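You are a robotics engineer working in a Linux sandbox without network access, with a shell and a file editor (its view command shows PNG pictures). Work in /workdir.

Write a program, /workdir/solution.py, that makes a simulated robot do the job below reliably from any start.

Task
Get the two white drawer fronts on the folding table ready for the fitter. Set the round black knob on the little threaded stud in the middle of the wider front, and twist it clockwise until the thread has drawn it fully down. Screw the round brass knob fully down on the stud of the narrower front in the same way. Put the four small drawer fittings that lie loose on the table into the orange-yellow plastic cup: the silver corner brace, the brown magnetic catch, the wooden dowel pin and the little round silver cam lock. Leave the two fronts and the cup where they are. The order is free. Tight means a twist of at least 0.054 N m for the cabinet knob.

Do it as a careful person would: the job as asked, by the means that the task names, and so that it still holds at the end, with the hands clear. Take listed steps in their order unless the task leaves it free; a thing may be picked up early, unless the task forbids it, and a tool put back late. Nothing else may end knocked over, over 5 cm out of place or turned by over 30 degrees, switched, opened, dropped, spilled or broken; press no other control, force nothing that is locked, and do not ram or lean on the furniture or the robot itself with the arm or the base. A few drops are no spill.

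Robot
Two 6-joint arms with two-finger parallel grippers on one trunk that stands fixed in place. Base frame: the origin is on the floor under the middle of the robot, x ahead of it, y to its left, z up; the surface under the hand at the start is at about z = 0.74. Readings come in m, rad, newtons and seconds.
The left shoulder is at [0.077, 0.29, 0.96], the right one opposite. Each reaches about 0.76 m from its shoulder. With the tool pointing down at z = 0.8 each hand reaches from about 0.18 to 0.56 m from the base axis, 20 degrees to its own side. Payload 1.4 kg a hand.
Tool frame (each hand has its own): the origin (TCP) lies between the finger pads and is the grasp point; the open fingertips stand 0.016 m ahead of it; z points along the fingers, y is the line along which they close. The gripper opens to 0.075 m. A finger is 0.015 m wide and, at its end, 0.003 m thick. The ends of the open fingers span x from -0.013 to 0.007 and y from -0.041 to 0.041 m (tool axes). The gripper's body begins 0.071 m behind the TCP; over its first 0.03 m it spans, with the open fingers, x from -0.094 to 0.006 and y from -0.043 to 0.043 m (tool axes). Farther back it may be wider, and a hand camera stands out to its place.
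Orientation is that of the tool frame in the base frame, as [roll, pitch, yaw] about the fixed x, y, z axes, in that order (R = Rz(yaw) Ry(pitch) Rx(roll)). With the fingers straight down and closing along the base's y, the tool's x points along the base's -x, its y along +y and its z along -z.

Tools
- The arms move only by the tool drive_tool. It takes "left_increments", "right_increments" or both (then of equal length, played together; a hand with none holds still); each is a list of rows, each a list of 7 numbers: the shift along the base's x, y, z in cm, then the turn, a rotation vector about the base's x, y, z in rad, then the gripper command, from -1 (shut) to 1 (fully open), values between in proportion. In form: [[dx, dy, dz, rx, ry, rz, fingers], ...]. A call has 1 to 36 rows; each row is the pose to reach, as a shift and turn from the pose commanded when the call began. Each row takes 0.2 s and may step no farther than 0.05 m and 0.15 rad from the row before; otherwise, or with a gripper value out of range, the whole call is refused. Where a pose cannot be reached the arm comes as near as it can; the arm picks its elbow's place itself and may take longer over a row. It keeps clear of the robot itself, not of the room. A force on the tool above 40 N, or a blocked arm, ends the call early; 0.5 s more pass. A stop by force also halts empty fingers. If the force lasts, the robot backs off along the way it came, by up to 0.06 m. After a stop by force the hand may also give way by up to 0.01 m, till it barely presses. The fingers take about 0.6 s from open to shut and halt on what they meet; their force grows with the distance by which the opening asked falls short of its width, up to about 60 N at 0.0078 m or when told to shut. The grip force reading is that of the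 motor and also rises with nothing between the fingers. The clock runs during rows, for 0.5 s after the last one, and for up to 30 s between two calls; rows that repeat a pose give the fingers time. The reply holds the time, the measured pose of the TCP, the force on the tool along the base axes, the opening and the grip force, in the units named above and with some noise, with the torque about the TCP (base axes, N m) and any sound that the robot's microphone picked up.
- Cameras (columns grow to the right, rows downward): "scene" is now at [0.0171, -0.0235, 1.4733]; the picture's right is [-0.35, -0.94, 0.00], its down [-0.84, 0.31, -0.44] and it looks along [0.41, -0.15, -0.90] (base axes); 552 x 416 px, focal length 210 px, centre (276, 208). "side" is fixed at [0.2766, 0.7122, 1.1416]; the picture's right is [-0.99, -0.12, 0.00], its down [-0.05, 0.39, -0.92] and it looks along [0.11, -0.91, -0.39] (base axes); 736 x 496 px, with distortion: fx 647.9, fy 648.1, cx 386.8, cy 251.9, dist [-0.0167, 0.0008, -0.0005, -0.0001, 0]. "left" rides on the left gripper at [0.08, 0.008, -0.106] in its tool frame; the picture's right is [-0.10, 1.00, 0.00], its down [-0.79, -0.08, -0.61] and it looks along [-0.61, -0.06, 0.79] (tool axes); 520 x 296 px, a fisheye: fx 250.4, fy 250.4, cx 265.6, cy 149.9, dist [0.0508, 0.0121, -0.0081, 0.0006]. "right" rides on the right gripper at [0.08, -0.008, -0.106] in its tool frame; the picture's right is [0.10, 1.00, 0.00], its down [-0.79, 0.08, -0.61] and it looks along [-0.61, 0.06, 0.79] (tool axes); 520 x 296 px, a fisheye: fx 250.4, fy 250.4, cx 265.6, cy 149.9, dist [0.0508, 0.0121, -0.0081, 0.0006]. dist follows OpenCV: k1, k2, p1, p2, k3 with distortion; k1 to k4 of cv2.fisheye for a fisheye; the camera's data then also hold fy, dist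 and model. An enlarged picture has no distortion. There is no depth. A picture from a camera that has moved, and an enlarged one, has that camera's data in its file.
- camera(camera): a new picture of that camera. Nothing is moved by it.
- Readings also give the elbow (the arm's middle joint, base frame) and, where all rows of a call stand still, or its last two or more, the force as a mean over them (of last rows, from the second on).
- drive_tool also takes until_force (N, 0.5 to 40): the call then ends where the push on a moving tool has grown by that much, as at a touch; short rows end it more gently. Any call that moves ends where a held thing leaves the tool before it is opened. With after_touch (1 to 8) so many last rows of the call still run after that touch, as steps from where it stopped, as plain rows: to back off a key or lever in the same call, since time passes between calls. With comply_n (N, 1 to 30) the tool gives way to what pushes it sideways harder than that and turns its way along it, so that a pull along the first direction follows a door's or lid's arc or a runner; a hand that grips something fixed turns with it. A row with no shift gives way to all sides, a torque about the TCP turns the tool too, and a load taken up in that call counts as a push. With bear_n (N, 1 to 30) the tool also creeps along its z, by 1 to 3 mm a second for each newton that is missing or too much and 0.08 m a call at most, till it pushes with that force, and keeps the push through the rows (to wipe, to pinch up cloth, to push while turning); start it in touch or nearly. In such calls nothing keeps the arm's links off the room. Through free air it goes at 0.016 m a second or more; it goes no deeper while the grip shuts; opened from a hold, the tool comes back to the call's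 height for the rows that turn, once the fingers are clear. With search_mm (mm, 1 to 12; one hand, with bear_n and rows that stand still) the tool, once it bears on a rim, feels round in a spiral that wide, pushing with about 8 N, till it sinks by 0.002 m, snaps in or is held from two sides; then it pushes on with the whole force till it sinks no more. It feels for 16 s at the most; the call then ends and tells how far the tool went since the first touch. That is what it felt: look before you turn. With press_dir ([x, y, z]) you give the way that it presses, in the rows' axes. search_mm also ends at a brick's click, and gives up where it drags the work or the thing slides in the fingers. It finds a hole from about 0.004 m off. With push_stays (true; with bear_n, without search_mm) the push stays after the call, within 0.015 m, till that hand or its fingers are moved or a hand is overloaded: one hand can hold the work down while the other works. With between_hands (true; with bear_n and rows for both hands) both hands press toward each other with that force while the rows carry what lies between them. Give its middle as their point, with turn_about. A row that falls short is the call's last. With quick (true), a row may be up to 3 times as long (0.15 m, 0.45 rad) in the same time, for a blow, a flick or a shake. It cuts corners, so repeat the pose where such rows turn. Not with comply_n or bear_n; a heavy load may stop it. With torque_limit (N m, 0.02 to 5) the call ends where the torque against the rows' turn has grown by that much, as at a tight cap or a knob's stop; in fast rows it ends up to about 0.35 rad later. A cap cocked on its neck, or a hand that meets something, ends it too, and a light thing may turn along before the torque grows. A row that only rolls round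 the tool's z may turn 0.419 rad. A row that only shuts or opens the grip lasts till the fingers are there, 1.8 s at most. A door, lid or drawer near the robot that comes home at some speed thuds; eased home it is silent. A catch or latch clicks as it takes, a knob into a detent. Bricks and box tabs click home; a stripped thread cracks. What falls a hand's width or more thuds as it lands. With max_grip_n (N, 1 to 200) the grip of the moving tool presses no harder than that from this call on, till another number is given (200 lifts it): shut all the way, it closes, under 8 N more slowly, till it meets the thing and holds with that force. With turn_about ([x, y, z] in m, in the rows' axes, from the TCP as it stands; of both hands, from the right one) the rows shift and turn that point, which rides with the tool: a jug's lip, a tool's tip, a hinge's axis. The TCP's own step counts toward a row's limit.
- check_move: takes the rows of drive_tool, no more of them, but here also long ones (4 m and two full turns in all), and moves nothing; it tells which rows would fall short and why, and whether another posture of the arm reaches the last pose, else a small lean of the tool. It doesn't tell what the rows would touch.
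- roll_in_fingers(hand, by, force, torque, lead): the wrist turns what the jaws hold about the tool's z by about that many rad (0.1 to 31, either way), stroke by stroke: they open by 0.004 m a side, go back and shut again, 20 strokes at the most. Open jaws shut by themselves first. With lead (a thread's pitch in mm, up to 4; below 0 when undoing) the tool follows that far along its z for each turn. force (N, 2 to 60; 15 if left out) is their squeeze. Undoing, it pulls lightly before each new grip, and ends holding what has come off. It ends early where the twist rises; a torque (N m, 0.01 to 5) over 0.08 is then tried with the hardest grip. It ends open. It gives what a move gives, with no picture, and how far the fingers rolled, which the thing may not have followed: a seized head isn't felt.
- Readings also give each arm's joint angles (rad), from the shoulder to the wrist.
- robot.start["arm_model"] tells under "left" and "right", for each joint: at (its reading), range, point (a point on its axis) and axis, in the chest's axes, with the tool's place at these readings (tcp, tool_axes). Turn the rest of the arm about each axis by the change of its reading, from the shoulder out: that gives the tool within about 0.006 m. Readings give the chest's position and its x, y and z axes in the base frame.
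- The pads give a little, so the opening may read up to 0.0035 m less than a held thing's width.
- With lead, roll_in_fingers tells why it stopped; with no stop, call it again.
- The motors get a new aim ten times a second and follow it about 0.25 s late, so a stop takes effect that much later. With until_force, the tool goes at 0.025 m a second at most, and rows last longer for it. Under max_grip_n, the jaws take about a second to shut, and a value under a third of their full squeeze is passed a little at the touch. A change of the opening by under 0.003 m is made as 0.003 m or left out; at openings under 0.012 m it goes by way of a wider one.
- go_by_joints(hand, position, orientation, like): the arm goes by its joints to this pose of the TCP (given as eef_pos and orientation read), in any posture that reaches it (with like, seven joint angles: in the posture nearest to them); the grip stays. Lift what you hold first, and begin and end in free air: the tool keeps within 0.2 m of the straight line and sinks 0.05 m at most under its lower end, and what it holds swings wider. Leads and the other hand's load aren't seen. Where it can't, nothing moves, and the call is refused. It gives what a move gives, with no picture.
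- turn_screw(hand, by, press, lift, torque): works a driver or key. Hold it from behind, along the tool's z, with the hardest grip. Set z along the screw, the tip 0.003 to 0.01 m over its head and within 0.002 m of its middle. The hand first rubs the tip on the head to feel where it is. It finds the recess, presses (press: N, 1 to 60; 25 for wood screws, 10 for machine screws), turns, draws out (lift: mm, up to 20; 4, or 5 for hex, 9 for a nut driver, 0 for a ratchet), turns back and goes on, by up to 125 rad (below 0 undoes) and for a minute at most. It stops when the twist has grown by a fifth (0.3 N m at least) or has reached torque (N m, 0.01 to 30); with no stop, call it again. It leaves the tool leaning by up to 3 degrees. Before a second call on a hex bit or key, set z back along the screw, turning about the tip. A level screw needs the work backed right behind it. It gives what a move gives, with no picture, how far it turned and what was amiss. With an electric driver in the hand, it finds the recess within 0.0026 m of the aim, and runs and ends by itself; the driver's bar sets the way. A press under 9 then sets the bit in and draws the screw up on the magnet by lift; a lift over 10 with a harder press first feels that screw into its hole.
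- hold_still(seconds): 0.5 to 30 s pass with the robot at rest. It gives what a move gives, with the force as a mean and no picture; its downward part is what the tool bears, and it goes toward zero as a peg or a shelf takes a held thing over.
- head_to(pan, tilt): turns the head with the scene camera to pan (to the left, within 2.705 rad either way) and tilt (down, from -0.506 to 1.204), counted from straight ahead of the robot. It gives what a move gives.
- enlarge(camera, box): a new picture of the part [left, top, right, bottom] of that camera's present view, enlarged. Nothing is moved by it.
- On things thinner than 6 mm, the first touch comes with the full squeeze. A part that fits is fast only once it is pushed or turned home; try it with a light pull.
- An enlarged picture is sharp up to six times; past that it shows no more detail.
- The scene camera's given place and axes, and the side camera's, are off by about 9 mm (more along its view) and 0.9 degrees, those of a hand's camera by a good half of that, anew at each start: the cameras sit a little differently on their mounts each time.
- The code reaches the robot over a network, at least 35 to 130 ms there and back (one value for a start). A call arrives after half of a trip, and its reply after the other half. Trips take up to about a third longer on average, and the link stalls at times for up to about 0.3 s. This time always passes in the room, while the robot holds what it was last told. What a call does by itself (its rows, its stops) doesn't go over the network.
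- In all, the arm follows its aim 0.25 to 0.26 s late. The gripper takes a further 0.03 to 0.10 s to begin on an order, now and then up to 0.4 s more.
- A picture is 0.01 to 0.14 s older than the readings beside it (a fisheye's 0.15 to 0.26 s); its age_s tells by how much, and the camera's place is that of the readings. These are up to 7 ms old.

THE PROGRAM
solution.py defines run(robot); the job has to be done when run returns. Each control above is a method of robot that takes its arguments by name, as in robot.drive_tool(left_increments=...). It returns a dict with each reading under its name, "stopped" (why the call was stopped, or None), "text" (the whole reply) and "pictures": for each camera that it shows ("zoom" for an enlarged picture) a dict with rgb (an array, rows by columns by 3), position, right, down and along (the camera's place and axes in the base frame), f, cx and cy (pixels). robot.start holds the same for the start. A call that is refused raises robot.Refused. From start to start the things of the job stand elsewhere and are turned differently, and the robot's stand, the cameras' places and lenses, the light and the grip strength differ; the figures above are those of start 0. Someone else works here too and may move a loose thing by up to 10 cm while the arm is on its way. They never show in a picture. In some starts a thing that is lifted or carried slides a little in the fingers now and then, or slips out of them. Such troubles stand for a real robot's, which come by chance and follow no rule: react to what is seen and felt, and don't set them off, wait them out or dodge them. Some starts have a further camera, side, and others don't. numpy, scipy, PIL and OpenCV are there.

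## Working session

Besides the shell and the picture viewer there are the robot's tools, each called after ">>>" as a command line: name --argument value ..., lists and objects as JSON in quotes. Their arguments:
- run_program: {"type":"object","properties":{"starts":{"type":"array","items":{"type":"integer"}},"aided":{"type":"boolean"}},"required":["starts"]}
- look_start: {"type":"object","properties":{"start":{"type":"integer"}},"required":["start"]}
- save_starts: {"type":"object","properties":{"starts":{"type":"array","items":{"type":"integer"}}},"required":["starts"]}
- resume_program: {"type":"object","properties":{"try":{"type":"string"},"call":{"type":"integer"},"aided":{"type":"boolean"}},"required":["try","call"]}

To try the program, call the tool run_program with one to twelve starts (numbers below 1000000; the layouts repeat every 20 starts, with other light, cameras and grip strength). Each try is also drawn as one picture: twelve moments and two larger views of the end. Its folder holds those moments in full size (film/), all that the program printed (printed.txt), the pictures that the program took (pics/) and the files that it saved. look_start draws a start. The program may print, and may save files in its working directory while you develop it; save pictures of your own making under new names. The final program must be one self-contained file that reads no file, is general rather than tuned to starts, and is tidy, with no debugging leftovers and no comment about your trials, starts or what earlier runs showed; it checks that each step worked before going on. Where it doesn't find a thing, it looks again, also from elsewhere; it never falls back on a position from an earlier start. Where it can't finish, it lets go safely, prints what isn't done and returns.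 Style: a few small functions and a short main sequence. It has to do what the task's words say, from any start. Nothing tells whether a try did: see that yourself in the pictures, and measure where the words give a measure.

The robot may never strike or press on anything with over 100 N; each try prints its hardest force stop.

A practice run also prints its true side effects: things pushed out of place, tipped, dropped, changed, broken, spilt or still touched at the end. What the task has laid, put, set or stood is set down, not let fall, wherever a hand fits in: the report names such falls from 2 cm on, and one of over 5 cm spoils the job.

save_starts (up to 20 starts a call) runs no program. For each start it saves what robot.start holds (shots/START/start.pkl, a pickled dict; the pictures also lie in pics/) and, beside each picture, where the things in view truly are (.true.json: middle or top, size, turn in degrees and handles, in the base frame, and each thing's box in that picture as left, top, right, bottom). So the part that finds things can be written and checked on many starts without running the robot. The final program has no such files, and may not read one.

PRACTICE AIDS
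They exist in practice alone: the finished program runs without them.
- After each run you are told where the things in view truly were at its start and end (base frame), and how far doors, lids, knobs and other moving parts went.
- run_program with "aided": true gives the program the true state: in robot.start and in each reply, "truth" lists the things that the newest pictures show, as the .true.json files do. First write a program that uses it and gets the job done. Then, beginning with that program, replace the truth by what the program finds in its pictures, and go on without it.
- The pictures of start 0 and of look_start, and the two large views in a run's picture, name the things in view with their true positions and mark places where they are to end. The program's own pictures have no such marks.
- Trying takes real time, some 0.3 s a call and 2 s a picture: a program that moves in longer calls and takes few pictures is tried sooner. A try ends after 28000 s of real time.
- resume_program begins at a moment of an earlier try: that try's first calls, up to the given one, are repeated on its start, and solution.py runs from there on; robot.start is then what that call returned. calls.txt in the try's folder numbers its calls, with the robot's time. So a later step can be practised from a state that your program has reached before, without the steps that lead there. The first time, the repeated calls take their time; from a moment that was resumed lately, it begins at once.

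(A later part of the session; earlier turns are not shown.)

>>> run_program --starts '[400,401,404,405,407,408,411,413,415,416,418,419]'

```text
start 400: the program ran to its end; ended at 762 s after 406 calls; force stops 0; side effects: none; picture: runs/027_start400/film.png
truly, at the start (base frame, m): deep drawer front middle [0.41, -0.16, 0.749], turned 90.0 degrees; small drawer front middle [0.4, 0.14, 0.749], turned 90.0 degrees; corner brace middle [0.54, -0.2, 0.746], turned 0.0 degrees; parts cup middle [0.56, -0.01, 0.77], turned 0.0 degrees; magnetic catch middle [0.54, -0.13, 0.746], turned 0.0 degrees; dowel pin middle [0.53, 0.11, 0.745], turned 0.0 degrees; cam lock middle [0.53, 0.18, 0.746], turned 0.0 degrees; cabinet knob middle [0.27, -0.1, 0.754], turned 0.0 degrees; cabinet knob middle [0.27, 0.08, 0.754], turned 0.0 degrees
truly, at the end (base frame, m): deep drawer front middle [0.408, -0.159, 0.749], turned 88.0 degrees; small drawer front middle [0.4, 0.141, 0.749], turned 86.0 degrees; corner brace middle [0.568, 0.008, 0.762], turned 64.0 degrees; parts cup middle [0.56, -0.01, 0.77], turned 0.0 degrees; magnetic catch middle [0.562, -0.006, 0.752], turned 2.0 degrees; dowel pin middle [0.564, -0.037, 0.749], turned 6.0 degrees; cam lock middle [0.552, -0.026, 0.75], turned 15.0 degrees; cabinet knob middle [0.408, -0.159, 0.774], turned 80.0 degrees; cabinet knob middle [0.4, 0.141, 0.774], turned 120.0 degrees; sash brush middle [0.491, -0.7, 0.748], turned 0.0 degrees
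truly, parts that move: heat pump remote power button slides from 0 (shut) to 3 (open) mm: -0 at the start, -0 to -0 on the way, -0 at the end; heat pump remote warmer button slides from 0 (shut) to 3 (open) mm: -0 at the start, -0 to -0 on the way, -0 at the end; left nail slides from 0 (shut) to 26 (open) mm: 0 at the start, 0 to 0 on the way, 0 at the end
Done.

start 401: the program ran to its end; ended at 761 s after 413 calls; force stops 0; side effects: none; picture: runs/027_start401/film.png
truly, at the start (base frame, m): deep drawer front middle [0.46, -0.11, 0.749], turned 90.0 degrees; small drawer front middle [0.45, 0.19, 0.749], turned 90.0 degrees; corner brace middle [0.59, -0.15, 0.746], turned 0.0 degrees; parts cup middle [0.61, 0.04, 0.77], turned 0.0 degrees; magnetic catch middle [0.59, -0.08, 0.746], turned 0.0 degrees; dowel pin middle [0.58, 0.16, 0.745], turned 0.0 degrees; cam lock middle [0.58, 0.23, 0.746], turned 0.0 degrees; cabinet knob middle [0.32, 0.13, 0.754], turned 0.0 degrees; cabinet knob middle [0.32, -0.05, 0.754], turned 0.0 degrees
truly, at the end (base frame, m): deep drawer front middle [0.458, -0.109, 0.749], turned 85.0 degrees; small drawer front middle [0.447, 0.194, 0.749], turned 87.0 degrees; corner brace middle [0.626, 0.042, 0.754], turned 31.0 degrees; parts cup middle [0.61, 0.04, 0.77], turned 0.0 degrees; magnetic catch middle [0.615, 0.054, 0.752], turned 32.0 degrees; dowel pin middle [0.612, 0.013, 0.749], turned 3.0 degrees; cam lock middle [0.637, 0.026, 0.751], turned 78.0 degrees; cabinet knob middle [0.447, 0.194, 0.774], turned 116.0 degrees; sash brush middle [0.541, -0.65, 0.748], turned 0.0 degrees
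truly, parts that move: left nail slides from 0 (shut) to 26 (open) mm: 0 at the start, 0 to 0 on the way, 0 at the end; heat pump remote power button slides from 0 (shut) to 3 (open) mm: -0 at the start, -0 to -0 on the way, -0 at the end; heat pump remote warmer button slides from 0 (shut) to 3 (open) mm: -0 at the start, -0 to -0 on the way, -0 at the end; heat pump remote cooler button slides from 0 (shut) to 3 (open) mm: -0 at the start, -0 to -0 on the way, -0 at the end
Done.

start 404: the program ran to its end; ended at 800 s after 423 calls; force stops 0; side effects: none; picture: runs/027_start404/film.png
truly, at the start (base frame, m): deep drawer front middle [0.46, -0.26, 0.749], turned 90.0 degrees; small drawer front middle [0.45, 0.04, 0.749], turned 90.0 degrees; corner brace middle [0.59, -0.3, 0.746], turned 0.0 degrees; parts cup middle [0.61, -0.11, 0.77], turned 0.0 degrees; magnetic catch middle [0.59, -0.23, 0.746], turned 0.0 degrees; dowel pin middle [0.58, 0.01, 0.745], turned 0.0 degrees; cam lock middle [0.58, 0.08, 0.746], turned 0.0 degrees; cabinet knob middle [0.32, -0.2, 0.754], turned 0.0 degrees; cabinet knob middle [0.32, -0.02, 0.754], turned 0.0 degrees
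truly, at the end (base frame, m): deep drawer front middle [0.464, -0.258, 0.749], turned 89.0 degrees; small drawer front middle [0.454, 0.043, 0.749], turned 88.0 degrees; corner brace middle [0.628, -0.095, 0.762], turned -14.0 degrees; parts cup middle [0.612, -0.109, 0.77], turned 0.0 degrees; magnetic catch middle [0.598, -0.105, 0.752], turned 18.0 degrees; dowel pin middle [0.616, -0.112, 0.749], turned 25.0 degrees; cam lock middle [0.629, -0.118, 0.751], turned 24.0 degrees; cabinet knob middle [0.464, -0.258, 0.774], turned 85.0 degrees
truly, parts that move: heat pump remote power button slides from 0 (shut) to 3 (open) mm: -0 at the start, -0 to -0 on the way, -0 at the end; left nail slides from 0 (shut) to 26 (open) mm: 0 at the start, 0 to 0 on the way, 0 at the end; right nail slides from 0 (shut) to 26 (open) mm: 0 at the start, 0 to 0 on the way, 0 at the end; heat pump remote warmer button slides from 0 (shut) to 3 (open) mm: -0 at the start, -0 to -0 on the way, -0 at the end
Done.

start 405: the program ran to its end; ended at 816 s after 442 calls; force stops 0; side effects: none; picture: runs/027_start405/film.png
truly, at the start (base frame, m): deep drawer front middle [0.41, -0.16, 0.749], turned 90.0 degrees; small drawer front middle [0.4, 0.14, 0.749], turned 90.0 degrees; corner brace middle [0.54, -0.2, 0.746], turned 0.0 degrees; parts cup middle [0.56, -0.01, 0.77], turned 0.0 degrees; magnetic catch middle [0.54, -0.13, 0.746], turned 0.0 degrees; dowel pin middle [0.53, 0.11, 0.745], turned 0.0 degrees; cam lock middle [0.53, 0.18, 0.746], turned 0.0 degrees; cabinet knob middle [0.27, -0.1, 0.754], turned 0.0 degrees; cabinet knob middle [0.27, 0.08, 0.754], turned 0.0 degrees
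truly, at the end (base frame, m): deep drawer front middle [0.41, -0.159, 0.749], turned 88.0 degrees; small drawer front middle [0.4, 0.141, 0.749], turned 88.0 degrees; corner brace middle [0.568, -0.012, 0.754], turned 8.0 degrees; parts cup middle [0.561, -0.009, 0.77], turned 0.0 degrees; magnetic catch middle [0.556, 0.01, 0.75], turned 22.0 degrees; dowel pin middle [0.566, -0.032, 0.749], turned 26.0 degrees; cam lock middle [0.578, -0.026, 0.76], turned 29.0 degrees; cabinet knob middle [0.41, -0.159, 0.774], turned 79.0 degrees; cabinet knob middle [0.4, 0.141, 0.774], turned 124.0 degrees; sash brush middle [0.491, -0.7, 0.748], turned 0.0 degrees; claw hammer middle [0.62, -0.416, 0.754], turned 12.0 degrees
truly, parts that move: heat pump remote power button slides from 0 (shut) to 3 (open) mm: -0 at the start, -0 to -0 on the way, -0 at the end; left nail slides from 0 (shut) to 26 (open) mm: 0 at the start, 0 to 0 on the way, 0 at the end
Done.

start 407: the program ran to its end; ended at 854 s after 457 calls; force stops 0; side effects: none; picture: runs/027_start407/film.png
truly, at the start (base frame, m): deep drawer front middle [0.41, -0.26, 0.749], turned 90.0 degrees; small drawer front middle [0.4, 0.04, 0.749], turned 90.0 degrees; corner brace middle [0.54, -0.3, 0.746], turned 0.0 degrees; parts cup middle [0.56, -0.11, 0.77], turned 0.0 degrees; magnetic catch middle [0.54, -0.23, 0.746], turned 0.0 degrees; dowel pin middle [0.53, 0.01, 0.745], turned 0.0 degrees; cam lock middle [0.53, 0.08, 0.746], turned 0.0 degrees; cabinet knob middle [0.27, -0.2, 0.754], turned 0.0 degrees; cabinet knob middle [0.27, -0.02, 0.754], turned 0.0 degrees
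truly, at the end (base frame, m): deep drawer front middle [0.41, -0.259, 0.749], turned 89.0 degrees; small drawer front middle [0.406, 0.041, 0.749], turned 85.0 degrees; corner brace middle [0.561, -0.088, 0.754], turned 12.0 degrees; parts cup middle [0.559, -0.107, 0.77], turned 1.0 degrees; magnetic catch middle [0.551, -0.108, 0.752], turned 14.0 degrees; dowel pin middle [0.571, -0.118, 0.749], turned 30.0 degrees; cam lock middle [0.582, -0.126, 0.75], turned -61.0 degrees; cabinet knob middle [0.41, -0.259, 0.774], turned 65.0 degrees; claw hammer middle [0.62, -0.516, 0.754], turned 12.0 degrees
Done.

start 408: the program ran to its end; ended at 790 s after 417 calls; force stops 0; side effects: none; picture: runs/027_start408/film.png
truly, at the start (base frame, m): deep drawer front middle [0.41, -0.16, 0.749], turned 90.0 degrees; small drawer front middle [0.4, 0.14, 0.749], turned 90.0 degrees; corner brace middle [0.54, -0.2, 0.746], turned 0.0 degrees; parts cup middle [0.56, -0.01, 0.77], turned 0.0 degrees; magnetic catch middle [0.54, -0.13, 0.746], turned 0.0 degrees; dowel pin middle [0.53, 0.11, 0.745], turned 0.0 degrees; cam lock middle [0.53, 0.18, 0.746], turned 0.0 degrees; cabinet knob middle [0.27, -0.1, 0.754], turned 0.0 degrees; cabinet knob middle [0.27, 0.08, 0.754], turned 0.0 degrees
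truly, at the end (base frame, m): deep drawer front middle [0.411, -0.155, 0.749], turned 89.0 degrees; small drawer front middle [0.403, 0.144, 0.749], turned 87.0 degrees; corner brace middle [0.575, -0.006, 0.762], turned 43.0 degrees; parts cup middle [0.56, -0.01, 0.77], turned 0.0 degrees; magnetic catch middle [0.564, 0.007, 0.75], turned 14.0 degrees; dowel pin middle [0.565, -0.018, 0.749], turned -19.0 degrees; cam lock middle [0.575, -0.036, 0.751], turned -51.0 degrees; cabinet knob middle [0.411, -0.155, 0.774], turned 80.0 degrees; cabinet knob middle [0.403, 0.144, 0.774], turned 121.0 degrees; sash brush middle [0.491, -0.7, 0.748], turned 0.0 degrees; claw hammer middle [0.62, -0.416, 0.754], turned 12.0 degrees
truly, parts that move: left nail slides from 0 (shut) to 26 (open) mm: 0 at the start, 0 to 0 on the way, 0 at the end; middle nail slides from 0 (shut) to 26 (open) mm: 0 at the start, 0 to 0 on the way, 0 at the end; heat pump remote power button slides from 0 (shut) to 3 (open) mm: -0 at the start, -0 to -0 on the way, -0 at the end
Done.

start 411: the program ran to its end; ended at 1010 s after 569 calls; force stops 0; side effects: corner brace was let fall 3 cm into its place; cam lock was let fall 3 cm into its place; picture: runs/027_start411/film.png
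truly, at the start (base frame, m): deep drawer front middle [0.51, -0.11, 0.749], turned 90.0 degrees; small drawer front middle [0.5, 0.19, 0.749], turned 90.0 degrees; corner brace middle [0.64, -0.15, 0.746], turned 0.0 degrees; parts cup middle [0.66, 0.04, 0.77], turned 0.0 degrees; magnetic catch middle [0.64, -0.08, 0.746], turned 0.0 degrees; dowel pin middle [0.63, 0.16, 0.745], turned 0.0 degrees; cam lock middle [0.63, 0.23, 0.746], turned 0.0 degrees; cabinet knob middle [0.37, 0.13, 0.754], turned 0.0 degrees; cabinet knob middle [0.37, -0.05, 0.754], turned 0.0 degrees
truly, at the end (base frame, m): deep drawer front middle [0.506, -0.109, 0.749], turned 86.0 degrees; small drawer front middle [0.511, 0.204, 0.749], turned 85.0 degrees; corner brace middle [0.671, 0.051, 0.75], turned 33.0 degrees; parts cup middle [0.659, 0.041, 0.77], turned 0.0 degrees; magnetic catch middle [0.646, 0.058, 0.752], turned 31.0 degrees; dowel pin middle [0.672, 0.031, 0.749], turned 35.0 degrees; cam lock middle [0.68, 0.02, 0.751], turned 84.0 degrees; cabinet knob middle [0.511, 0.204, 0.774], turned 112.0 degrees
truly, parts that move: middle nail slides from 0 (shut) to 26 (open) mm: 0 at the start, 0 to 0 on the way, 0 at the end; left nail slides from 0 (shut) to 26 (open) mm: 0 at the start, 0 to 0 on the way, 0 at the end; heat pump remote power button slides from 0 (shut) to 3 (open) mm: -0 at the start, -0 to -0 on the way, -0 at the end; heat pump remote warmer button slides from 0 (shut) to 3 (open) mm: -0 at the start, -0 to -0 on the way, -0 at the end; heat pump remote cooler button slides from 0 (shut) to 3 (open) mm: -0 at the start, -0 to -0 on the way, -0 at the end
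Done.

start 413: the program ran to its end; ended at 1196 s after 589 calls; force stops 0; side effects: none; picture: runs/027_start413/film.png
truly, at the start (base frame, m): deep drawer front middle [0.46, -0.21, 0.749], turned 90.0 degrees; small drawer front middle [0.45, 0.09, 0.749], turned 90.0 degrees; corner brace middle [0.59, -0.25, 0.746], turned 0.0 degrees; parts cup middle [0.61, -0.06, 0.77], turned 0.0 degrees; magnetic catch middle [0.59, -0.18, 0.746], turned 0.0 degrees; dowel pin middle [0.58, 0.06, 0.745], turned 0.0 degrees; cam lock middle [0.58, 0.13, 0.746], turned 0.0 degrees; cabinet knob middle [0.32, -0.15, 0.754], turned 0.0 degrees; cabinet knob middle [0.32, 0.03, 0.754], turned 0.0 degrees
truly, at the end (base frame, m): deep drawer front middle [0.457, -0.209, 0.749], turned 87.0 degrees; small drawer front middle [0.445, 0.096, 0.749], turned 85.0 degrees; corner brace middle [0.641, -0.068, 0.763], turned 39.0 degrees; parts cup middle [0.625, -0.075, 0.77], turned 0.0 degrees; magnetic catch middle [0.629, -0.068, 0.75], turned 18.0 degrees; dowel pin middle [0.639, -0.091, 0.776], turned -55.0 degrees; cam lock middle [0.64, -0.091, 0.75], turned -16.0 degrees; cabinet knob middle [0.457, -0.209, 0.774], turned 84.0 degrees
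truly, parts that move: heat pump remote power button slides from 0 (shut) to 3 (open) mm: -0 at the start, -0 to -0 on the way, -0 at the end; heat pump remote warmer button slides from 0 (shut) to 3 (open) mm: -0 at the start, -0 to -0 on the way, -0 at the end; heat pump remote cooler button slides from 0 (shut) to 3 (open) mm: -0 at the start, -0 to -0 on the way, -0 at the end
dowel: the dowel is not where it was
dowel: there is no clear way to it
dowel: there is no clear way to it
dowel: the hand does not get to its place
dowel: the fingertips do not get down beside it
Done.

start 415: the program ran to its end; ended at 793 s after 425 calls; force stops 0; side effects: none; picture: runs/027_start415/film.png
truly, at the start (base frame, m): deep drawer front middle [0.46, -0.16, 0.749], turned 90.0 degrees; small drawer front middle [0.45, 0.14, 0.749], turned 90.0 degrees; corner brace middle [0.59, -0.2, 0.746], turned 0.0 degrees; parts cup middle [0.61, -0.01, 0.77], turned 0.0 degrees; magnetic catch middle [0.59, -0.13, 0.746], turned 0.0 degrees; dowel pin middle [0.58, 0.11, 0.745], turned 0.0 degrees; cam lock middle [0.58, 0.18, 0.746], turned 0.0 degrees; cabinet knob middle [0.32, 0.08, 0.754], turned 0.0 degrees; cabinet knob middle [0.32, -0.1, 0.754], turned 0.0 degrees
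truly, at the end (base frame, m): deep drawer front middle [0.461, -0.158, 0.749], turned 87.0 degrees; small drawer front middle [0.45, 0.14, 0.749], turned 87.0 degrees; corner brace middle [0.626, -0.009, 0.75], turned 28.0 degrees; parts cup middle [0.61, -0.01, 0.77], turned 0.0 degrees; magnetic catch middle [0.614, 0.004, 0.75], turned 27.0 degrees; dowel pin middle [0.604, -0.032, 0.748], turned -34.0 degrees; cam lock middle [0.63, -0.029, 0.75], turned -20.0 degrees; cabinet knob middle [0.461, -0.158, 0.774], turned 82.0 degrees; cabinet knob middle [0.45, 0.14, 0.774], turned 118.0 degrees
truly, parts that move: heat pump remote power button slides from 0 (shut) to 3 (open) mm: -0 at the start, -0 to -0 on the way, -0 at the end; heat pump remote warmer button slides from 0 (shut) to 3 (open) mm: -0 at the start, -0 to -0 on the way, -0 at the end; heat pump remote cooler button slides from 0 (shut) to 3 (open) mm: -0 at the start, -0 to -0 on the way, -0 at the end
Done.

start 416: the program ran to its end; ended at 901 s after 496 calls; force stops 0; side effects: none; picture: runs/027_start416/film.png
truly, at the start (base frame, m): deep drawer front middle [0.36, -0.26, 0.749], turned 90.0 degrees; small drawer front middle [0.35, 0.04, 0.749], turned 90.0 degrees; corner brace middle [0.49, -0.3, 0.746], turned 0.0 degrees; parts cup middle [0.51, -0.11, 0.77], turned 0.0 degrees; magnetic catch middle [0.49, -0.23, 0.746], turned 0.0 degrees; dowel pin middle [0.48, 0.01, 0.745], turned 0.0 degrees; cam lock middle [0.48, 0.08, 0.746], turned 0.0 degrees; cabinet knob middle [0.22, -0.02, 0.754], turned 0.0 degrees; cabinet knob middle [0.22, -0.2, 0.754], turned 0.0 degrees
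truly, at the end (base frame, m): deep drawer front middle [0.364, -0.255, 0.749], turned 87.0 degrees; small drawer front middle [0.36, 0.045, 0.749], turned 87.0 degrees; corner brace middle [0.513, -0.11, 0.759], turned -8.0 degrees; parts cup middle [0.51, -0.11, 0.77], turned 0.0 degrees; magnetic catch middle [0.498, -0.096, 0.752], turned 20.0 degrees; dowel pin middle [0.513, -0.125, 0.749], turned -30.0 degrees; cam lock middle [0.527, -0.134, 0.76], turned -22.0 degrees; cabinet knob middle [0.364, -0.255, 0.774], turned -35.0 degrees; claw hammer middle [0.57, -0.516, 0.754], turned 12.0 degrees
truly, parts that move: heat pump remote power button slides from 0 (shut) to 3 (open) mm: -0 at the start, -0 to -0 on the way, -0 at the end; heat pump remote warmer button slides from 0 (shut) to 3 (open) mm: -0 at the start, -0 to -0 on the way, -0 at the end
cam lock: the cam lock is not where it was
Done.

start 418: the program ran to its end; ended at 797 s after 419 calls; force stops 0; side effects: none; picture: runs/027_start418/film.png
truly, at the start (base frame, m): deep drawer front middle [0.41, -0.16, 0.749], turned 90.0 degrees; small drawer front middle [0.4, 0.14, 0.749], turned 90.0 degrees; corner brace middle [0.54, -0.2, 0.746], turned 0.0 degrees; parts cup middle [0.56, -0.01, 0.77], turned 0.0 degrees; magnetic catch middle [0.54, -0.13, 0.746], turned 0.0 degrees; dowel pin middle [0.53, 0.11, 0.745], turned 0.0 degrees; cam lock middle [0.53, 0.18, 0.746], turned 0.0 degrees; cabinet knob middle [0.27, 0.08, 0.754], turned 0.0 degrees; cabinet knob middle [0.27, -0.1, 0.754], turned 0.0 degrees; sash brush middle [0.491, -0.7, 0.748], turned 0.0 degrees
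truly, at the end (base frame, m): deep drawer front middle [0.411, -0.156, 0.749], turned 89.0 degrees; small drawer front middle [0.399, 0.146, 0.749], turned 88.0 degrees; corner brace middle [0.566, 0.01, 0.754], turned 1.0 degrees; parts cup middle [0.56, -0.01, 0.77], turned 0.0 degrees; magnetic catch middle [0.555, -0.009, 0.75], turned 2.0 degrees; dowel pin middle [0.565, -0.033, 0.749], turned -2.0 degrees; cam lock middle [0.582, -0.022, 0.75], turned -26.0 degrees; cabinet knob middle [0.411, -0.156, 0.774], turned 81.0 degrees; cabinet knob middle [0.399, 0.146, 0.774], turned 122.0 degrees; sash brush middle [0.491, -0.7, 0.748], turned 0.0 degrees; claw hammer middle [0.62, -0.416, 0.754], turned 12.0 degrees
truly, parts that move: heat pump remote power button slides from 0 (shut) to 3 (open) mm: -0 at the start, -0 to -0 on the way, -0 at the end; heat pump remote warmer button slides from 0 (shut) to 3 (open) mm: -0 at the start, -0 to -0 on the way, -0 at the end; heat pump remote cooler button slides from 0 (shut) to 3 (open) mm: -0 at the start, -0 to -0 on the way, -0 at the end; left nail slides from 0 (shut) to 26 (open) mm: 0 at the start, 0 to 0 on the way, 0 at the end
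Done.

start 419: the program ran to its end; ended at 929 s after 501 calls; force stops 0; side effects: none; picture: runs/027_start419/film.png
truly, at the start (base frame, m): deep drawer front middle [0.36, -0.26, 0.749], turned 90.0 degrees; small drawer front middle [0.35, 0.04, 0.749], turned 90.0 degrees; corner brace middle [0.49, -0.3, 0.746], turned 0.0 degrees; parts cup middle [0.51, -0.11, 0.77], turned 0.0 degrees; magnetic catch middle [0.49, -0.23, 0.746], turned 0.0 degrees; dowel pin middle [0.48, 0.01, 0.745], turned 0.0 degrees; cam lock middle [0.48, 0.08, 0.746], turned 0.0 degrees; cabinet knob middle [0.22, -0.02, 0.754], turned 0.0 degrees; cabinet knob middle [0.22, -0.2, 0.754], turned 0.0 degrees
truly, at the end (base frame, m): deep drawer front middle [0.361, -0.26, 0.749], turned 86.0 degrees; small drawer front middle [0.353, 0.037, 0.749], turned 86.0 degrees; corner brace middle [0.511, -0.114, 0.76], turned 23.0 degrees; parts cup middle [0.51, -0.11, 0.77], turned 0.0 degrees; magnetic catch middle [0.502, -0.093, 0.752], turned 18.0 degrees; dowel pin middle [0.51, -0.116, 0.749], turned 22.0 degrees; cam lock middle [0.53, -0.131, 0.75], turned -9.0 degrees; cabinet knob middle [0.361, -0.26, 0.774], turned 82.0 degrees; claw hammer middle [0.57, -0.516, 0.754], turned 12.0 degrees; sash brush middle [0.441, -0.8, 0.748], turned 0.0 degrees
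truly, parts that move: heat pump remote power button slides from 0 (shut) to 3 (open) mm: -0 at the start, -0 to -0 on the way, -0 at the end
black knob: the black knob is not where it was
Done.
```

```bash
cd /workdir; ls runs/027_start413 runs/027_start413/film; ls runs/027_start413/pics | tail -8; python3 -c "
import cv2; print(cv2.imread('runs/027_start413/film.png').shape)"
```

```text
runs/027_start413:
calls.txt
film
film.png
pics
printed.txt
solution.py

runs/027_start413/film:
00_0s.png
01_56s.png
02_81s.png
03_142s.png
04_202s.png
05_289s.png
06_368s.png
07_507s.png
08_647s.png
09_890s.png
10_1065s.png
11_1196s.png
634_zoom.json
634_zoom.png
635_zoom.json
635_zoom.png
636_zoom.json
636_zoom.png
637_zoom.json
637_zoom.png
(1000, 1280, 3)
```

View /workdir/runs/027_start413/film.png

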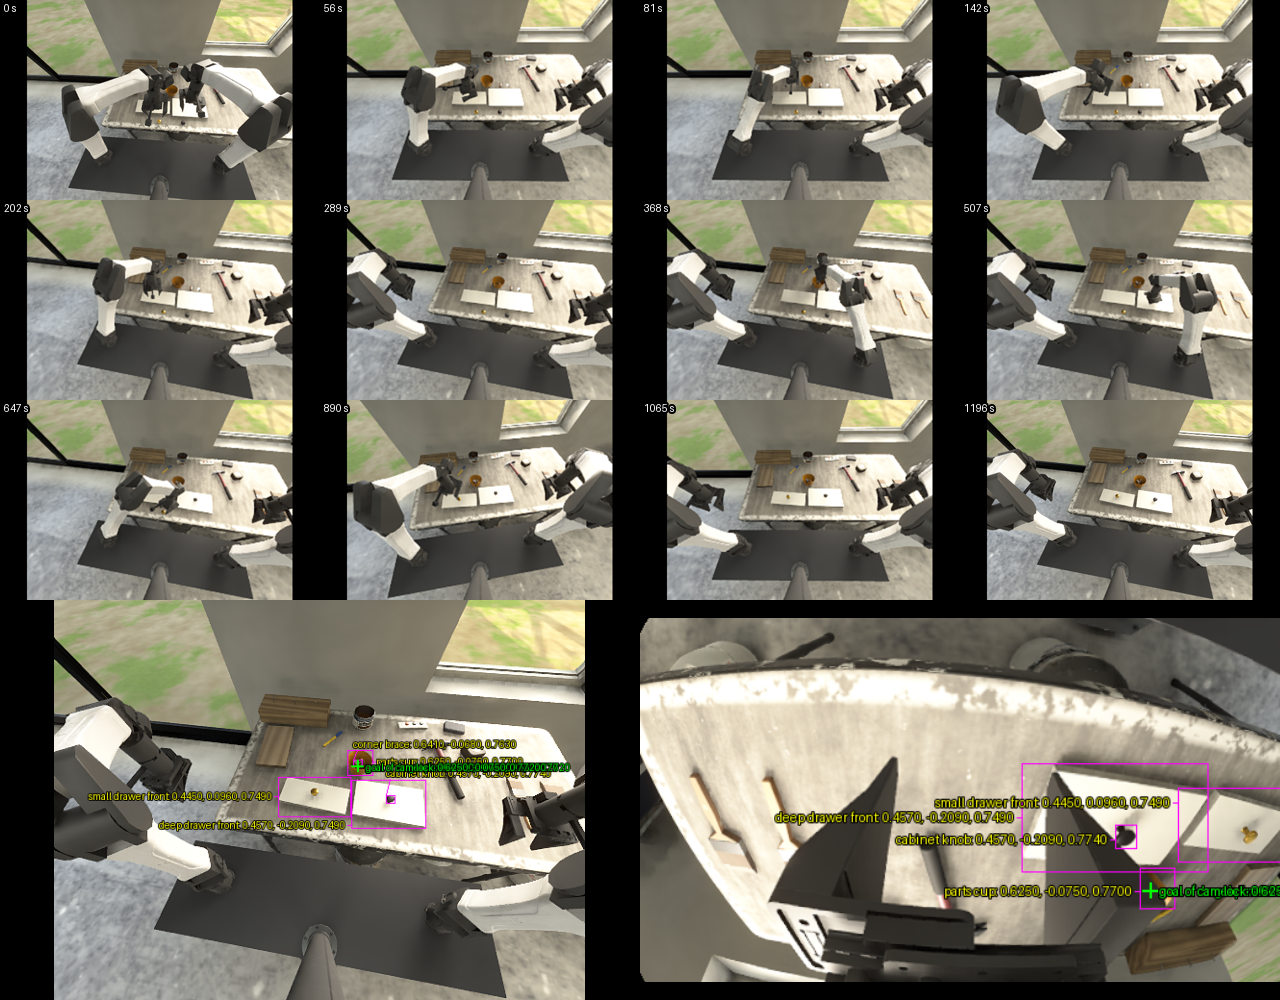

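```bash
cd /workdir && ls runs | tail -15 && ls runs/027_start401 && cat runs/027_start401/printed.txt && ls runs/027_start401/pics | tail -20 && cat mont.py
```

```text
026_start319
026_start336
026_start339
027_start400
027_start401
027_start404
027_start405
027_start407
027_start408
027_start411
027_start413
027_start415
027_start416
027_start418
027_start419
calls.txt
film
film.png
pics
printed.txt
solution.py
Done.
439_zoom.json
439_zoom.png
442_zoom.json
442_zoom.png
445_zoom.json
445_zoom.png
449_zoom.json
449_zoom.png
451_zoom.json
451_zoom.png
455_zoom.json
455_zoom.png
456_zoom.json
456_zoom.png
457_zoom.json
457_zoom.png
458_zoom.json
458_zoom.png
459_zoom.json
459_zoom.png
import sys, cv2, numpy as np, os
def mont(ims, cols, out, labels=None):
    h=max(i.shape[0] for i in ims); w=max(i.shape[1] for i in ims)
    rows=(len(ims)+cols-1)//cols
    M=np.zeros((rows*h,cols*w,3),np.uint8)
    for k,i in enumerate(ims):
        if i.ndim==2: i=cv2.cvtColor(i,cv2.COLOR_GRAY2BGR)
        y,x=k//cols*h,k%cols*w
        M[y:y+i.shape[0],x:x+i.shape[1]]=i
        if labels: cv2.putText(M,str(labels[k]),(x+3,y+13),0,0.45,(0,255,255),1)
    cv2.imwrite(out,M)
if __name__=='__main__':
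    cols=int(sys.argv[1]); sc=float(sys.argv[2]); fs=sys.argv[3:]
    mont([cv2.resize(cv2.imread(f),None,fx=sc,fy=sc,interpolation=cv2.INTER_AREA) for f in fs],cols,'/tmp/m.png',[os.path.basename(f)[:-4] for f in fs])
```

```bash
cd /workdir && cmp solution.py /tmp/final_a.py && echo same && sed -n 1,420p solution.py
```

```text
same
"""Put four drawer fittings into the cup and screw two knobs onto their drawer fronts.

The head camera finds the things by their outlines. Each arm learns the errors of its readings from the edges of the
two fronts, and guides every grasp and release by its own camera. A knob is stood on its stud and turned down stroke
by stroke till it is seen to be seated and is tight. After a step that fails, the hands withdraw and the table is
surveyed anew. Lengths are in m and angles in rad, in the base frame unless said otherwise.
"""
import copy
from collections import Counter
from contextlib import suppress
from dataclasses import dataclass, replace
from functools import lru_cache
from itertools import cycle, product

import cv2
import numpy as np
from scipy import ndimage
from scipy.optimize import least_squares
from scipy.spatial.transform import Rotation

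TABLE = 0.74
FACE = TABLE + 0.019                       # top of a drawer front
UP = np.array([0.0, 0.0, 1.0])
DOWN = np.diag([-1.0, 1.0, -1.0])          # tool axes with the fingers straight down

# The things
FITTINGS = ("dowel", "cam lock", "catch", "brace")
FRONT_OF = {"black knob": "wide front", "brass knob": "narrow front"}
SIZES = {"wide front": (0.28, 0.17, 0.019), "narrow front": (0.28, 0.12, 0.019), "cup": (0.108, 0.108, 0.061),
         "black knob": (0.032, 0.032, 0.029), "brass knob": (0.032, 0.032, 0.029),
         "catch": (0.044, 0.016, 0.013), "dowel": (0.04, 0.0095, 0.01), "cam lock": (0.015, 0.015, 0.012),
         "brace": (0.04, 0.016, 0.024), "stud": (0.004, 0.004, 0.008), "stand": (0.33, 0.9, 0.12)}
BEVELS = np.array([0.0018, 0.0018, 0.0003])    # by how much a front's flat face is smaller than the front
CUP_FLOOR_RADIUS = 0.037
KNOB_WIDTH, STUD_HEIGHT = SIZES["black knob"][0], SIZES["stud"][2]
LEAD = 0.004 / (2 * np.pi)                 # the thread draws a knob down by this for each radian
LOOSE = (0.015, 0.1)                       # the play (m, rad) of a front that may have been pushed

# The hand (tool frame), and parts of its camera's view
FULL_OPENING = 0.075
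TIP_CORNERS = np.array([[0.006, 0.0, 0.016], [-0.008, 0.0, 0.016]])    # of the fingertips
TIP = TIP_CORNERS[0]                       # the one on the camera's side
CAMERA = np.array([0.08, 0.0, -0.106])
WIDE_BOX, LOOK_BOX = [80, 0, 440, 230], [156, 0, 376, 200]
NEAR_BOX, TIPS_BOX = [186, 50, 346, 210], [166, 30, 366, 230]

# The work
TRIES = 6                                  # for each thing
CRUISE = TABLE + 0.125                     # the TCP's height on its way from place to place
HOVER = 0.08                               # height above a grasp from which the hand camera looks
CUP_ENTRY = 0.07                           # height above a release from which the hand sinks into the cup
LEANS = (-0.7, 0.9)                        # within these the gripper and its camera stay clear of the table
GRIP_FORCE = 25
RELEASE_ROOM = 0.01                        # the fingers open by this in the cup
KNOB_GRIP = 0.03                           # the TCP above the foot of a held knob
KNOB_OPENING = 0.052                       # between two strokes
PRESS = 0.004                              # lowering the aim by this presses with about 2 N
FINE_TURN = 0.06                           # a step in tightening
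SLIP_TORQUE, MOST_TORQUE = 0.26, 0.45      # as read, with the wrist's friction: the fingers slip; turn no harder


class Trouble(Exception):
    """A step did not work."""


# ---------------------------------------------------------------- geometry

def turn(vector):
    return cv2.Rodrigues(np.array(vector, float))[0]


def turn_vector(matrix):
    return Rotation.from_matrix(matrix).as_rotvec()


def norm(vectors):
    return np.linalg.norm(vectors, axis=-1)


def unit(vectors):
    return vectors / norm(vectors)[..., None]


def at_height(point, z):
    return np.array([point[0], point[1], z])


def twist_about(pivot, point):
    """Shift and turn at a point for small turns about the base axes through a pivot."""
    return np.vstack([np.cross(np.eye(3), point - pivot).T, np.eye(3)])


class View:
    """An enlarged (pinhole) picture with the pose of its camera."""

    def __init__(self, picture):
        self.rgb = picture["rgb"].astype(np.float32)
        self.free = np.ones(self.rgb.shape[:2], np.float32)    # how much edges count: not at all on the hand
        self.f = picture["f"]
        self.centre = np.array([picture["cx"], picture["cy"]]) - 0.5
        self.place = np.array(picture["position"], float)
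        self.axes = turn(turn_vector(np.column_stack([picture[k] for k in ("right", "down", "along")])))

    def nudge(self, twist):
        self.place, self.axes = self.place + twist[:3], turn(twist[3:]) @ self.axes

    def pixels(self, points, twist=np.zeros(6)):
        local = (points - self.place - twist[:3]) @ turn(twist[3:]) @ self.axes
        return local[..., :2] / np.maximum(local[..., 2:], 1e-3) * self.f + self.centre

    def on_level(self, pixels, z):
        rays = np.insert((np.asarray(pixels) - self.centre) / self.f, 2, 1.0, axis=-1) @ self.axes.T
        return self.place + rays * (z - self.place[2]) / rays[..., 2:]


def sample(image, pixels):
    return ndimage.map_coordinates(image, [pixels[..., 1], pixels[..., 0]], order=1, output=np.float32)


def peak_offsets(response, offsets):
    """Where each row of a response peaks, to a fraction of a step, and how high."""
    rows, k = np.arange(len(response)), response[:, 1:-1].argmax(1) + 1
    before, top, after = (response[rows, k + i] for i in (-1, 0, 1))
    fraction = np.clip(0.5 * (before - after) / np.minimum(before - 2 * top + after, -1e-9), -1, 1)
    return offsets[k] + fraction * (offsets[1] - offsets[0]), top


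# ---------------------------------------------------------------- the fronts as landmarks

@dataclass
class Thing:
    """Something on the table: the middle of its underside, the direction of its length and its tilt about that."""
    name: str
    place: np.ndarray
    yaw: float = 0.0
    tilt: float = 0.0

    @property
    def size(self):
        return abs(turn([self.tilt, 0, 0])) @ SIZES[self.name]

    @property
    def middle(self):
        return self.place + self.size * UP / 2

    @property
    def round(self):
        return np.isclose(*self.size[:2])

    def shifted(self, change):
        return Thing(self.name, self.place + [change[0], change[1], 0], self.yaw + change[2])

    def to_world(self, points):
        return np.asarray(points) @ turn(self.yaw * UP).T + self.place

    def outside(self, points):
        """How far points lie outside the thing's sides, seen from above."""
        return (abs((points - self.place) @ turn(self.yaw * UP)) - self.size / 2)[..., :2].max(-1)

    def distance(self, points):
        """From points to the thing's box, or to the cup's wall; below 0 within."""
        local = (points - self.place) @ turn(self.yaw * UP)
        if self.name != "cup":
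            gaps = np.where(UP, local - self.size, abs(local) - self.size / 2)
            return norm(np.maximum(gaps, 0)) + np.minimum(gaps.max(-1), 0)
        wall = np.array([self.size[0] / 2 - CUP_FLOOR_RADIUS, self.size[2]])
        section = np.stack([norm(local[..., :2]) - CUP_FLOOR_RADIUS, local[..., 2]], -1)
        away = section - np.clip(section @ wall / (wall @ wall), 0, 1)[..., None] * wall
        return np.where((away[..., 0] < 0) & (local[..., 2] < wall[1]), -norm(away), norm(away))


def rim(fronts):
    """Points along the edges of the fronts' faces, and the edges' directions (anticlockwise)."""
    unit_corners = np.array([[-0.5, -0.5, 1], [0.5, -0.5, 1], [0.5, 0.5, 1], [-0.5, 0.5, 1]])
    corners = np.array([front.to_world(unit_corners * (front.size - BEVELS)) for front in fronts])
    sides = (np.roll(corners, -1, 1) - corners).reshape(-1, 1, 3)
    points = corners.reshape(-1, 1, 3) + np.linspace(0.04, 0.96, 40)[:, None] * sides
    return points.reshape(-1, 3), np.repeat(unit(sides[:, 0]), 40, 0)


def white_edges(view, points, directions, reach, twist):
    """Where the white face ends near these rim points: pixels, outward normals and which were seen.

    The lower edge of a front's side is told from the upper one by the dimmer white within it."""
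    pixels = view.pixels(points, twist)
    along = unit(view.pixels(points + 1e-3 * directions, twist) - pixels)
    normals = np.column_stack([-along[:, 1], along[:, 0]])
    half_side = np.maximum(((view.pixels(points - (FACE - TABLE) / 2 * UP, twist) - pixels) * normals).sum(1), 4)
    offsets = np.arange(-reach - 3, reach + 3.1, 0.5)
    lines = pixels[:, None] + offsets[:, None] * normals[:, None]
    white, within = (sample(view.rgb.min(2), at) for at in (lines, lines - (half_side[:, None] * normals)[:, None]))
    free = ndimage.minimum_filter1d(sample(view.free, lines), 13, axis=1) > 0.99
    drop = -ndimage.gaussian_filter1d(white, 1.6, axis=1, order=1) * free
    response = drop * white * within ** 2 / (white.max(1)[:, None] + 1) ** 4
    shifts, heights = peak_offsets(response[:, 5:-5], offsets[5:-5])
    return pixels + shifts[:, None] * normals, normals, (heights > 0.012) & free[:, len(offsets) // 2]


def fit_fronts(view, fronts, camera_play, front_play, reach=36):
    """Move the camera and the fronts, each within its play (m, rad), till the edges agree with the picture.

    Gives the camera's twist, its covariance and the fronts as moved."""
    spread = np.concatenate([np.repeat(camera_play, 3), np.tile(np.repeat(front_play, [2, 1]), len(fronts))])
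    changes = np.zeros(len(spread))

    def moved(trial):
        return [front.shifted(change) for front, change in zip(fronts, trial[6:].reshape(-1, 3))]

    def misfit(trial):
        gaps = ((view.pixels(rim(moved(trial))[0], trial[:6]) - edges) * normals).sum(1)
        return np.append(gaps[seen], trial / spread)

    for search in np.geomspace(reach, 3, 6):
        edges, normals, seen = white_edges(view, *rim(moved(changes)), search, changes[:6])
        fit = least_squares(misfit, changes, loss="cauchy", f_scale=max(search / 6, 0.7), x_scale=spread, xtol=1e-4)
        changes = fit.x
    in_sight = (sample(view.free, view.pixels(rim(moved(changes))[0], changes[:6])) > 0.99).sum()
    if (abs(fit.fun[:seen.sum()]) < 1.2).sum() < max(0.65 * in_sight, 20):
        raise Trouble("the front's edges are not where they were")
    return changes[:6], np.linalg.inv(fit.jac.T @ fit.jac + np.diag(spread ** -2.0))[:6, :6], moved(changes)


def fingertip_pixels(view, expected):
    """The two dark fingertips against a white front, near where they are expected."""
    grey, tips = view.rgb.mean(2), []
    across = unit(expected[1] - expected[0])
    ahead = np.array([across[1], -across[0]])
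    steps = np.arange(-80, 80, 0.25)
    for guess in expected:
        grid = guess + steps[:, None, None] * ahead + steps[None, :, None] * across
        patch = sample(grey, np.clip(grid, 0, len(grey) - 1))
        dark, light = np.percentile(patch, [1, 75])
        labels, _ = ndimage.label(patch < (dark + light) / 2)
        if dark > 0.6 * light or not labels[0].any():
            raise Trouble("the fingertips do not stand out")
        finger = labels == np.bincount(labels[0][labels[0] > 0]).argmax()
        end = np.nonzero(finger.any(1))[0].max()
        if not 30 < end < len(steps) - 5 or finger[end - 20].sum() > 100:
            raise Trouble("the fingertips do not stand out")
        tips.append(guess + steps[end] * ahead + steps[finger[end - 20]].mean() * across)
    return np.array(tips)


# ---------------------------------------------------------------- an arm

HOME_ANGLES = np.array([0.3, 0.7, 0.0, 1.5, 0.8, 1.57, 0.0])
STICK = np.array([0.0025, 0.01, 0.0, 0.0048, 0.003, 0.005, 0.005])     # each joint's lag under its friction
# The errors of the readings: joint offsets, shift and turn of the foot, turn of the camera.
DOUBT = np.diag(np.repeat([0.025, 0.04, 0.02, 0.006, 0.005], [4, 3, 3, 3, 3]) ** 2)
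LONGEST_SPAN = 0.508                       # from the shoulder to the wrist's first joint


def eased(steps):
    """Shares of a way that is so many full steps long, begun and ended gently."""
    speeds = np.array([0.5, *np.ones(int(steps)), 0.55, 0.3, 0.12] if steps > 0.3 else [0.6, 0.4, 0])
    return np.cumsum(speeds) / speeds.sum()


class Arm:
    """One arm. Poses are true ones: the readings plus the errors learnt from the hand camera."""

    def __init__(self, robot, side):
        self.robot, self.side, self.reading = robot, side, robot.start
        self.model = {key: np.array(value, float) for key, value in robot.start["arm_model"][side].items()}
        self.model["axis"] /= np.maximum(norm(self.model["axis"]), 0.5)[:, None]
        self.model["tool_axes"] = turn(turn_vector(self.model["tool_axes"].T))
        self.chest = np.array(robot.start["chest position"])
        self.foot = self.chest + self.model["point"][0]
        self.opening = FULL_OPENING
        self.load = None                   # the grasp with which it has taken something
        self.knows_mount = self.calibrated = False
        self.lead = np.zeros(7)            # how far each joint's aim lies ahead of it
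        self.mount = np.zeros(3)           # shift of the camera on the hand (tool frame)
        self.errors, self.doubt = np.zeros(len(DOUBT)), DOUBT
        self.trusted = self.errors         # the errors as of the last whole calibration
        self.variations = cycle((0, 1, -1))

    def read(self, name):
        return np.array(self.reading[f"{self.side}_{name}"], float)

    def kinematics(self, angles):
        """Tool position, tool axes and Jacobian at these joint angles."""
        axes, origin, hinges, pivots = np.eye(3), self.chest, [], []
        for hinge, pivot, change in zip(self.model["axis"], self.model["point"], angles - self.model["at"]):
            hinges.append(axes @ hinge)
            pivots.append(axes @ pivot + origin)
            axes = axes @ turn(hinge * change)
            origin = pivots[-1] - axes @ pivot
        tcp = axes @ self.model["tcp"] + origin
        return tcp, axes @ self.model["tool_axes"], np.hstack([np.cross(hinges, tcp - pivots), hinges]).T

    def error_map(self, tcp, axes, jacobian, point, camera=False):
        """How the errors shift and turn a point of the hand."""
        joints = np.vstack([jacobian[:3] + np.cross(jacobian[3:].T, point - tcp).T, jacobian[3:]])
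        on_mount = twist_about(tcp + axes @ TIP, point) @ axes
        return np.hstack([joints, np.eye(6, 3), twist_about(self.foot, point), camera * on_mount])

    def errors_at(self, point, camera=False):
        return self.error_map(*self.kinematics(self.read("joint angles")), point, camera)

    def pose(self):
        tcp = self.read("eef_pos")
        twist = self.errors_at(tcp) @ self.errors
        return tcp + twist[:3], turn(twist[3:]) @ Rotation.from_euler("xyz", self.read("orientation")).as_matrix()

    def angles_for(self, tcp, axes, start=None, spare=0.0):
        """Joint angles that reach a pose, with this share of room to spare; None if there are none."""
        room = np.array([0.05, 0.05, 0.0, 0.36, 0.02, 0.05, 0.03]) + spare * np.array([1, 1, 0, 2, 1, 1, 1]) / 10
        low, high = self.model["range"][:, 0] + room, self.model["range"][:, 1] - room
        angles, weights = HOME_ANGLES if start is None else start, np.repeat([1.0, 0.2], 3)
        for _ in range(16):
            at, now, jacobian = self.kinematics(angles)
            twist = self.error_map(at, now, jacobian, at) @ self.errors
            miss = np.append(tcp - at - twist[:3], turn_vector(turn(-twist[3:]) @ axes @ now.T)) * weights
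            if norm(miss) < 1e-4:
                return angles
            jacobian = jacobian * weights[:, None]
            step = jacobian.T @ np.linalg.solve(jacobian @ jacobian.T + 2e-5 * np.eye(6), miss)
            angles = np.clip(angles + np.clip(step, -0.6, 0.6), low, high)
        return None

    def reaches(self, tcp, axes, spare=0.5):
        return self.angles_for(tcp, axes, spare=spare) is not None

    def span(self, tcp, axes):
        """From the shoulder to the wrist's first joint."""
        wrist = tcp + axes @ [-0.044, 0, -0.2405] - self.foot
        return np.hypot(norm(wrist[..., :2]) - 0.02, wrist[..., 2] - 0.041)

    def path_through(self, poses):
        path = [self.read("joint angles")]
        for tcp, axes in poses:
            path.append(self.angles_for(tcp, axes, path[-1]))
            if path[-1] is None:
                raise Trouble("out of reach")
        return path[1:]

    def drive(self, twists, **options):
        """Play shifts and turns, counted from the present aim. Gives why the call was stopped, or None."""
        grip = 2 * self.opening / FULL_OPENING - 1
        rows = [[*map(float, twist * np.repeat([100, 1], 3)), float(grip)] for twist in twists]
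        self.reading = self.robot.drive_tool(**{f"{self.side}_increments": rows}, **options)
        if self.reading["stopped"]:
            self.lead = np.zeros(7)
        return self.reading["stopped"]

    def follow(self, path, **options):
        """Go through joint angles, aiming each joint ahead by what its friction holds it back."""
        for piece in np.array_split(np.array(path), (len(path) - 1) // 36 + 1):
            last = self.read("joint angles")
            tcp, axes, _ = self.kinematics(last + self.lead)
            twists = []
            for angles in piece:
                self.lead = np.clip(self.lead + np.clip(4 * (angles - last), -STICK, STICK), -STICK, STICK)
                at, now, _ = self.kinematics(angles + self.lead)
                twists.append(np.append(at - tcp, turn_vector(now @ axes.T)))
                last = angles
            if self.drive(twists, **options):
                break
        return self.reading["stopped"]

    def move(self, tcp, axes=None, stride=0.025):
        """Go straight to a pose."""
        at, now = self.pose()
        turning = np.zeros(3) if axes is None else turn_vector(axes @ now.T)
        bend = abs(self.path_through([(tcp, turn(turning) @ now)])[0] - self.read("joint angles")).max()
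        shares = eased(max(norm(tcp - at) / stride, norm(turning) / 0.1, bend / 0.1))
        if self.follow(self.path_through([(at + s * (tcp - at), turn(s * turning) @ now) for s in shares])):
            raise Trouble(self.reading["stopped"])
        if norm(self.pose()[0] - tcp) > 0.025:
            raise Trouble("the hand does not get to its place")

    def bear(self, depth):
        """Lower the aim, so that the soft arm presses on what it touches; below 0 it eases off."""
        self.drive([np.append(-share * depth * UP, [0, 0, 0]) for share in (0.5, 1, 1)])

    def travel(self, tcp, axes):
        """Go by the joints to a pose in free air."""
        start, goal = self.read("joint angles"), self.angles_for(tcp, axes)
        if goal is None:
            raise Trouble("out of reach")
        speed = np.max([abs(self.kinematics(angles)[2] @ (goal - start)).reshape(2, 3) for angles in (start, goal)], 0)
        if self.follow(start + np.outer(eased((norm(speed) / [0.033, 0.11]).max()), goal - start)):
            raise Trouble(self.reading["stopped"])

    def settle(self, tcp, axes, within=0.0006):
        """Reach a pose closely, each joint arriving the way it turns when the hand sinks.

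        Where the joints stick is partly chance, so it tries again and again, and gets less choosy."""
        self.move(tcp, axes)
        goal = self.path_through([(tcp, axes)])[0]
        rising = np.linalg.pinv(self.kinematics(goal)[2])[:, 2]
        back = np.where(rising < -0.15, -1, 1) * (STICK + 0.006) * (STICK > 0)
        for tries in range(9):
            aim = self.read("joint angles") + (goal - self.path_through([self.pose()])[0]) * (0.6 if tries else 1)
            self.follow([aim + share * back for share in (0.6, 1, 1, 0.6, 0.3, 0.1, 0, 0)])
            at, now = self.pose()
            if max(norm((at - tcp) * [1, 1, 0.4]), norm(turn_vector(now @ axes.T)) / 15) < within * (1 + tries / 4):
                break

    def grip(self, opening, **options):
        self.opening = opening
        self.drive([np.zeros(6)] * 3, **options)
        return float(self.read("width"))

    def come_to_rest(self):
        for _ in range(5):
            before, self.reading = self.read("joint angles"), self.robot.hold_still(seconds=0.5)
            if abs(self.read("joint angles") - before).max() < 0.008:
                break

    def look(self, box=WIDE_BOX):
        """A picture from the hand camera, with its true pose and the hand masked out."""
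        self.come_to_rest()
        view = View(self.robot.enlarge(camera=self.side, box=box)["pictures"]["zoom"])
        tcp, axes = self.pose()
        view.nudge(self.errors_at(view.place, camera=True) @ self.errors + np.append(axes @ self.mount, [0, 0, 0]))
        half = self.read("width") / 2
        finger = np.array([[x, half + y, z] for xs, ys, z in (((0.009, -0.014), (-0.002, 0.006), 0.018),
                                                              ((0.012, -0.1), (-0.004, 0.033), -0.06))
```

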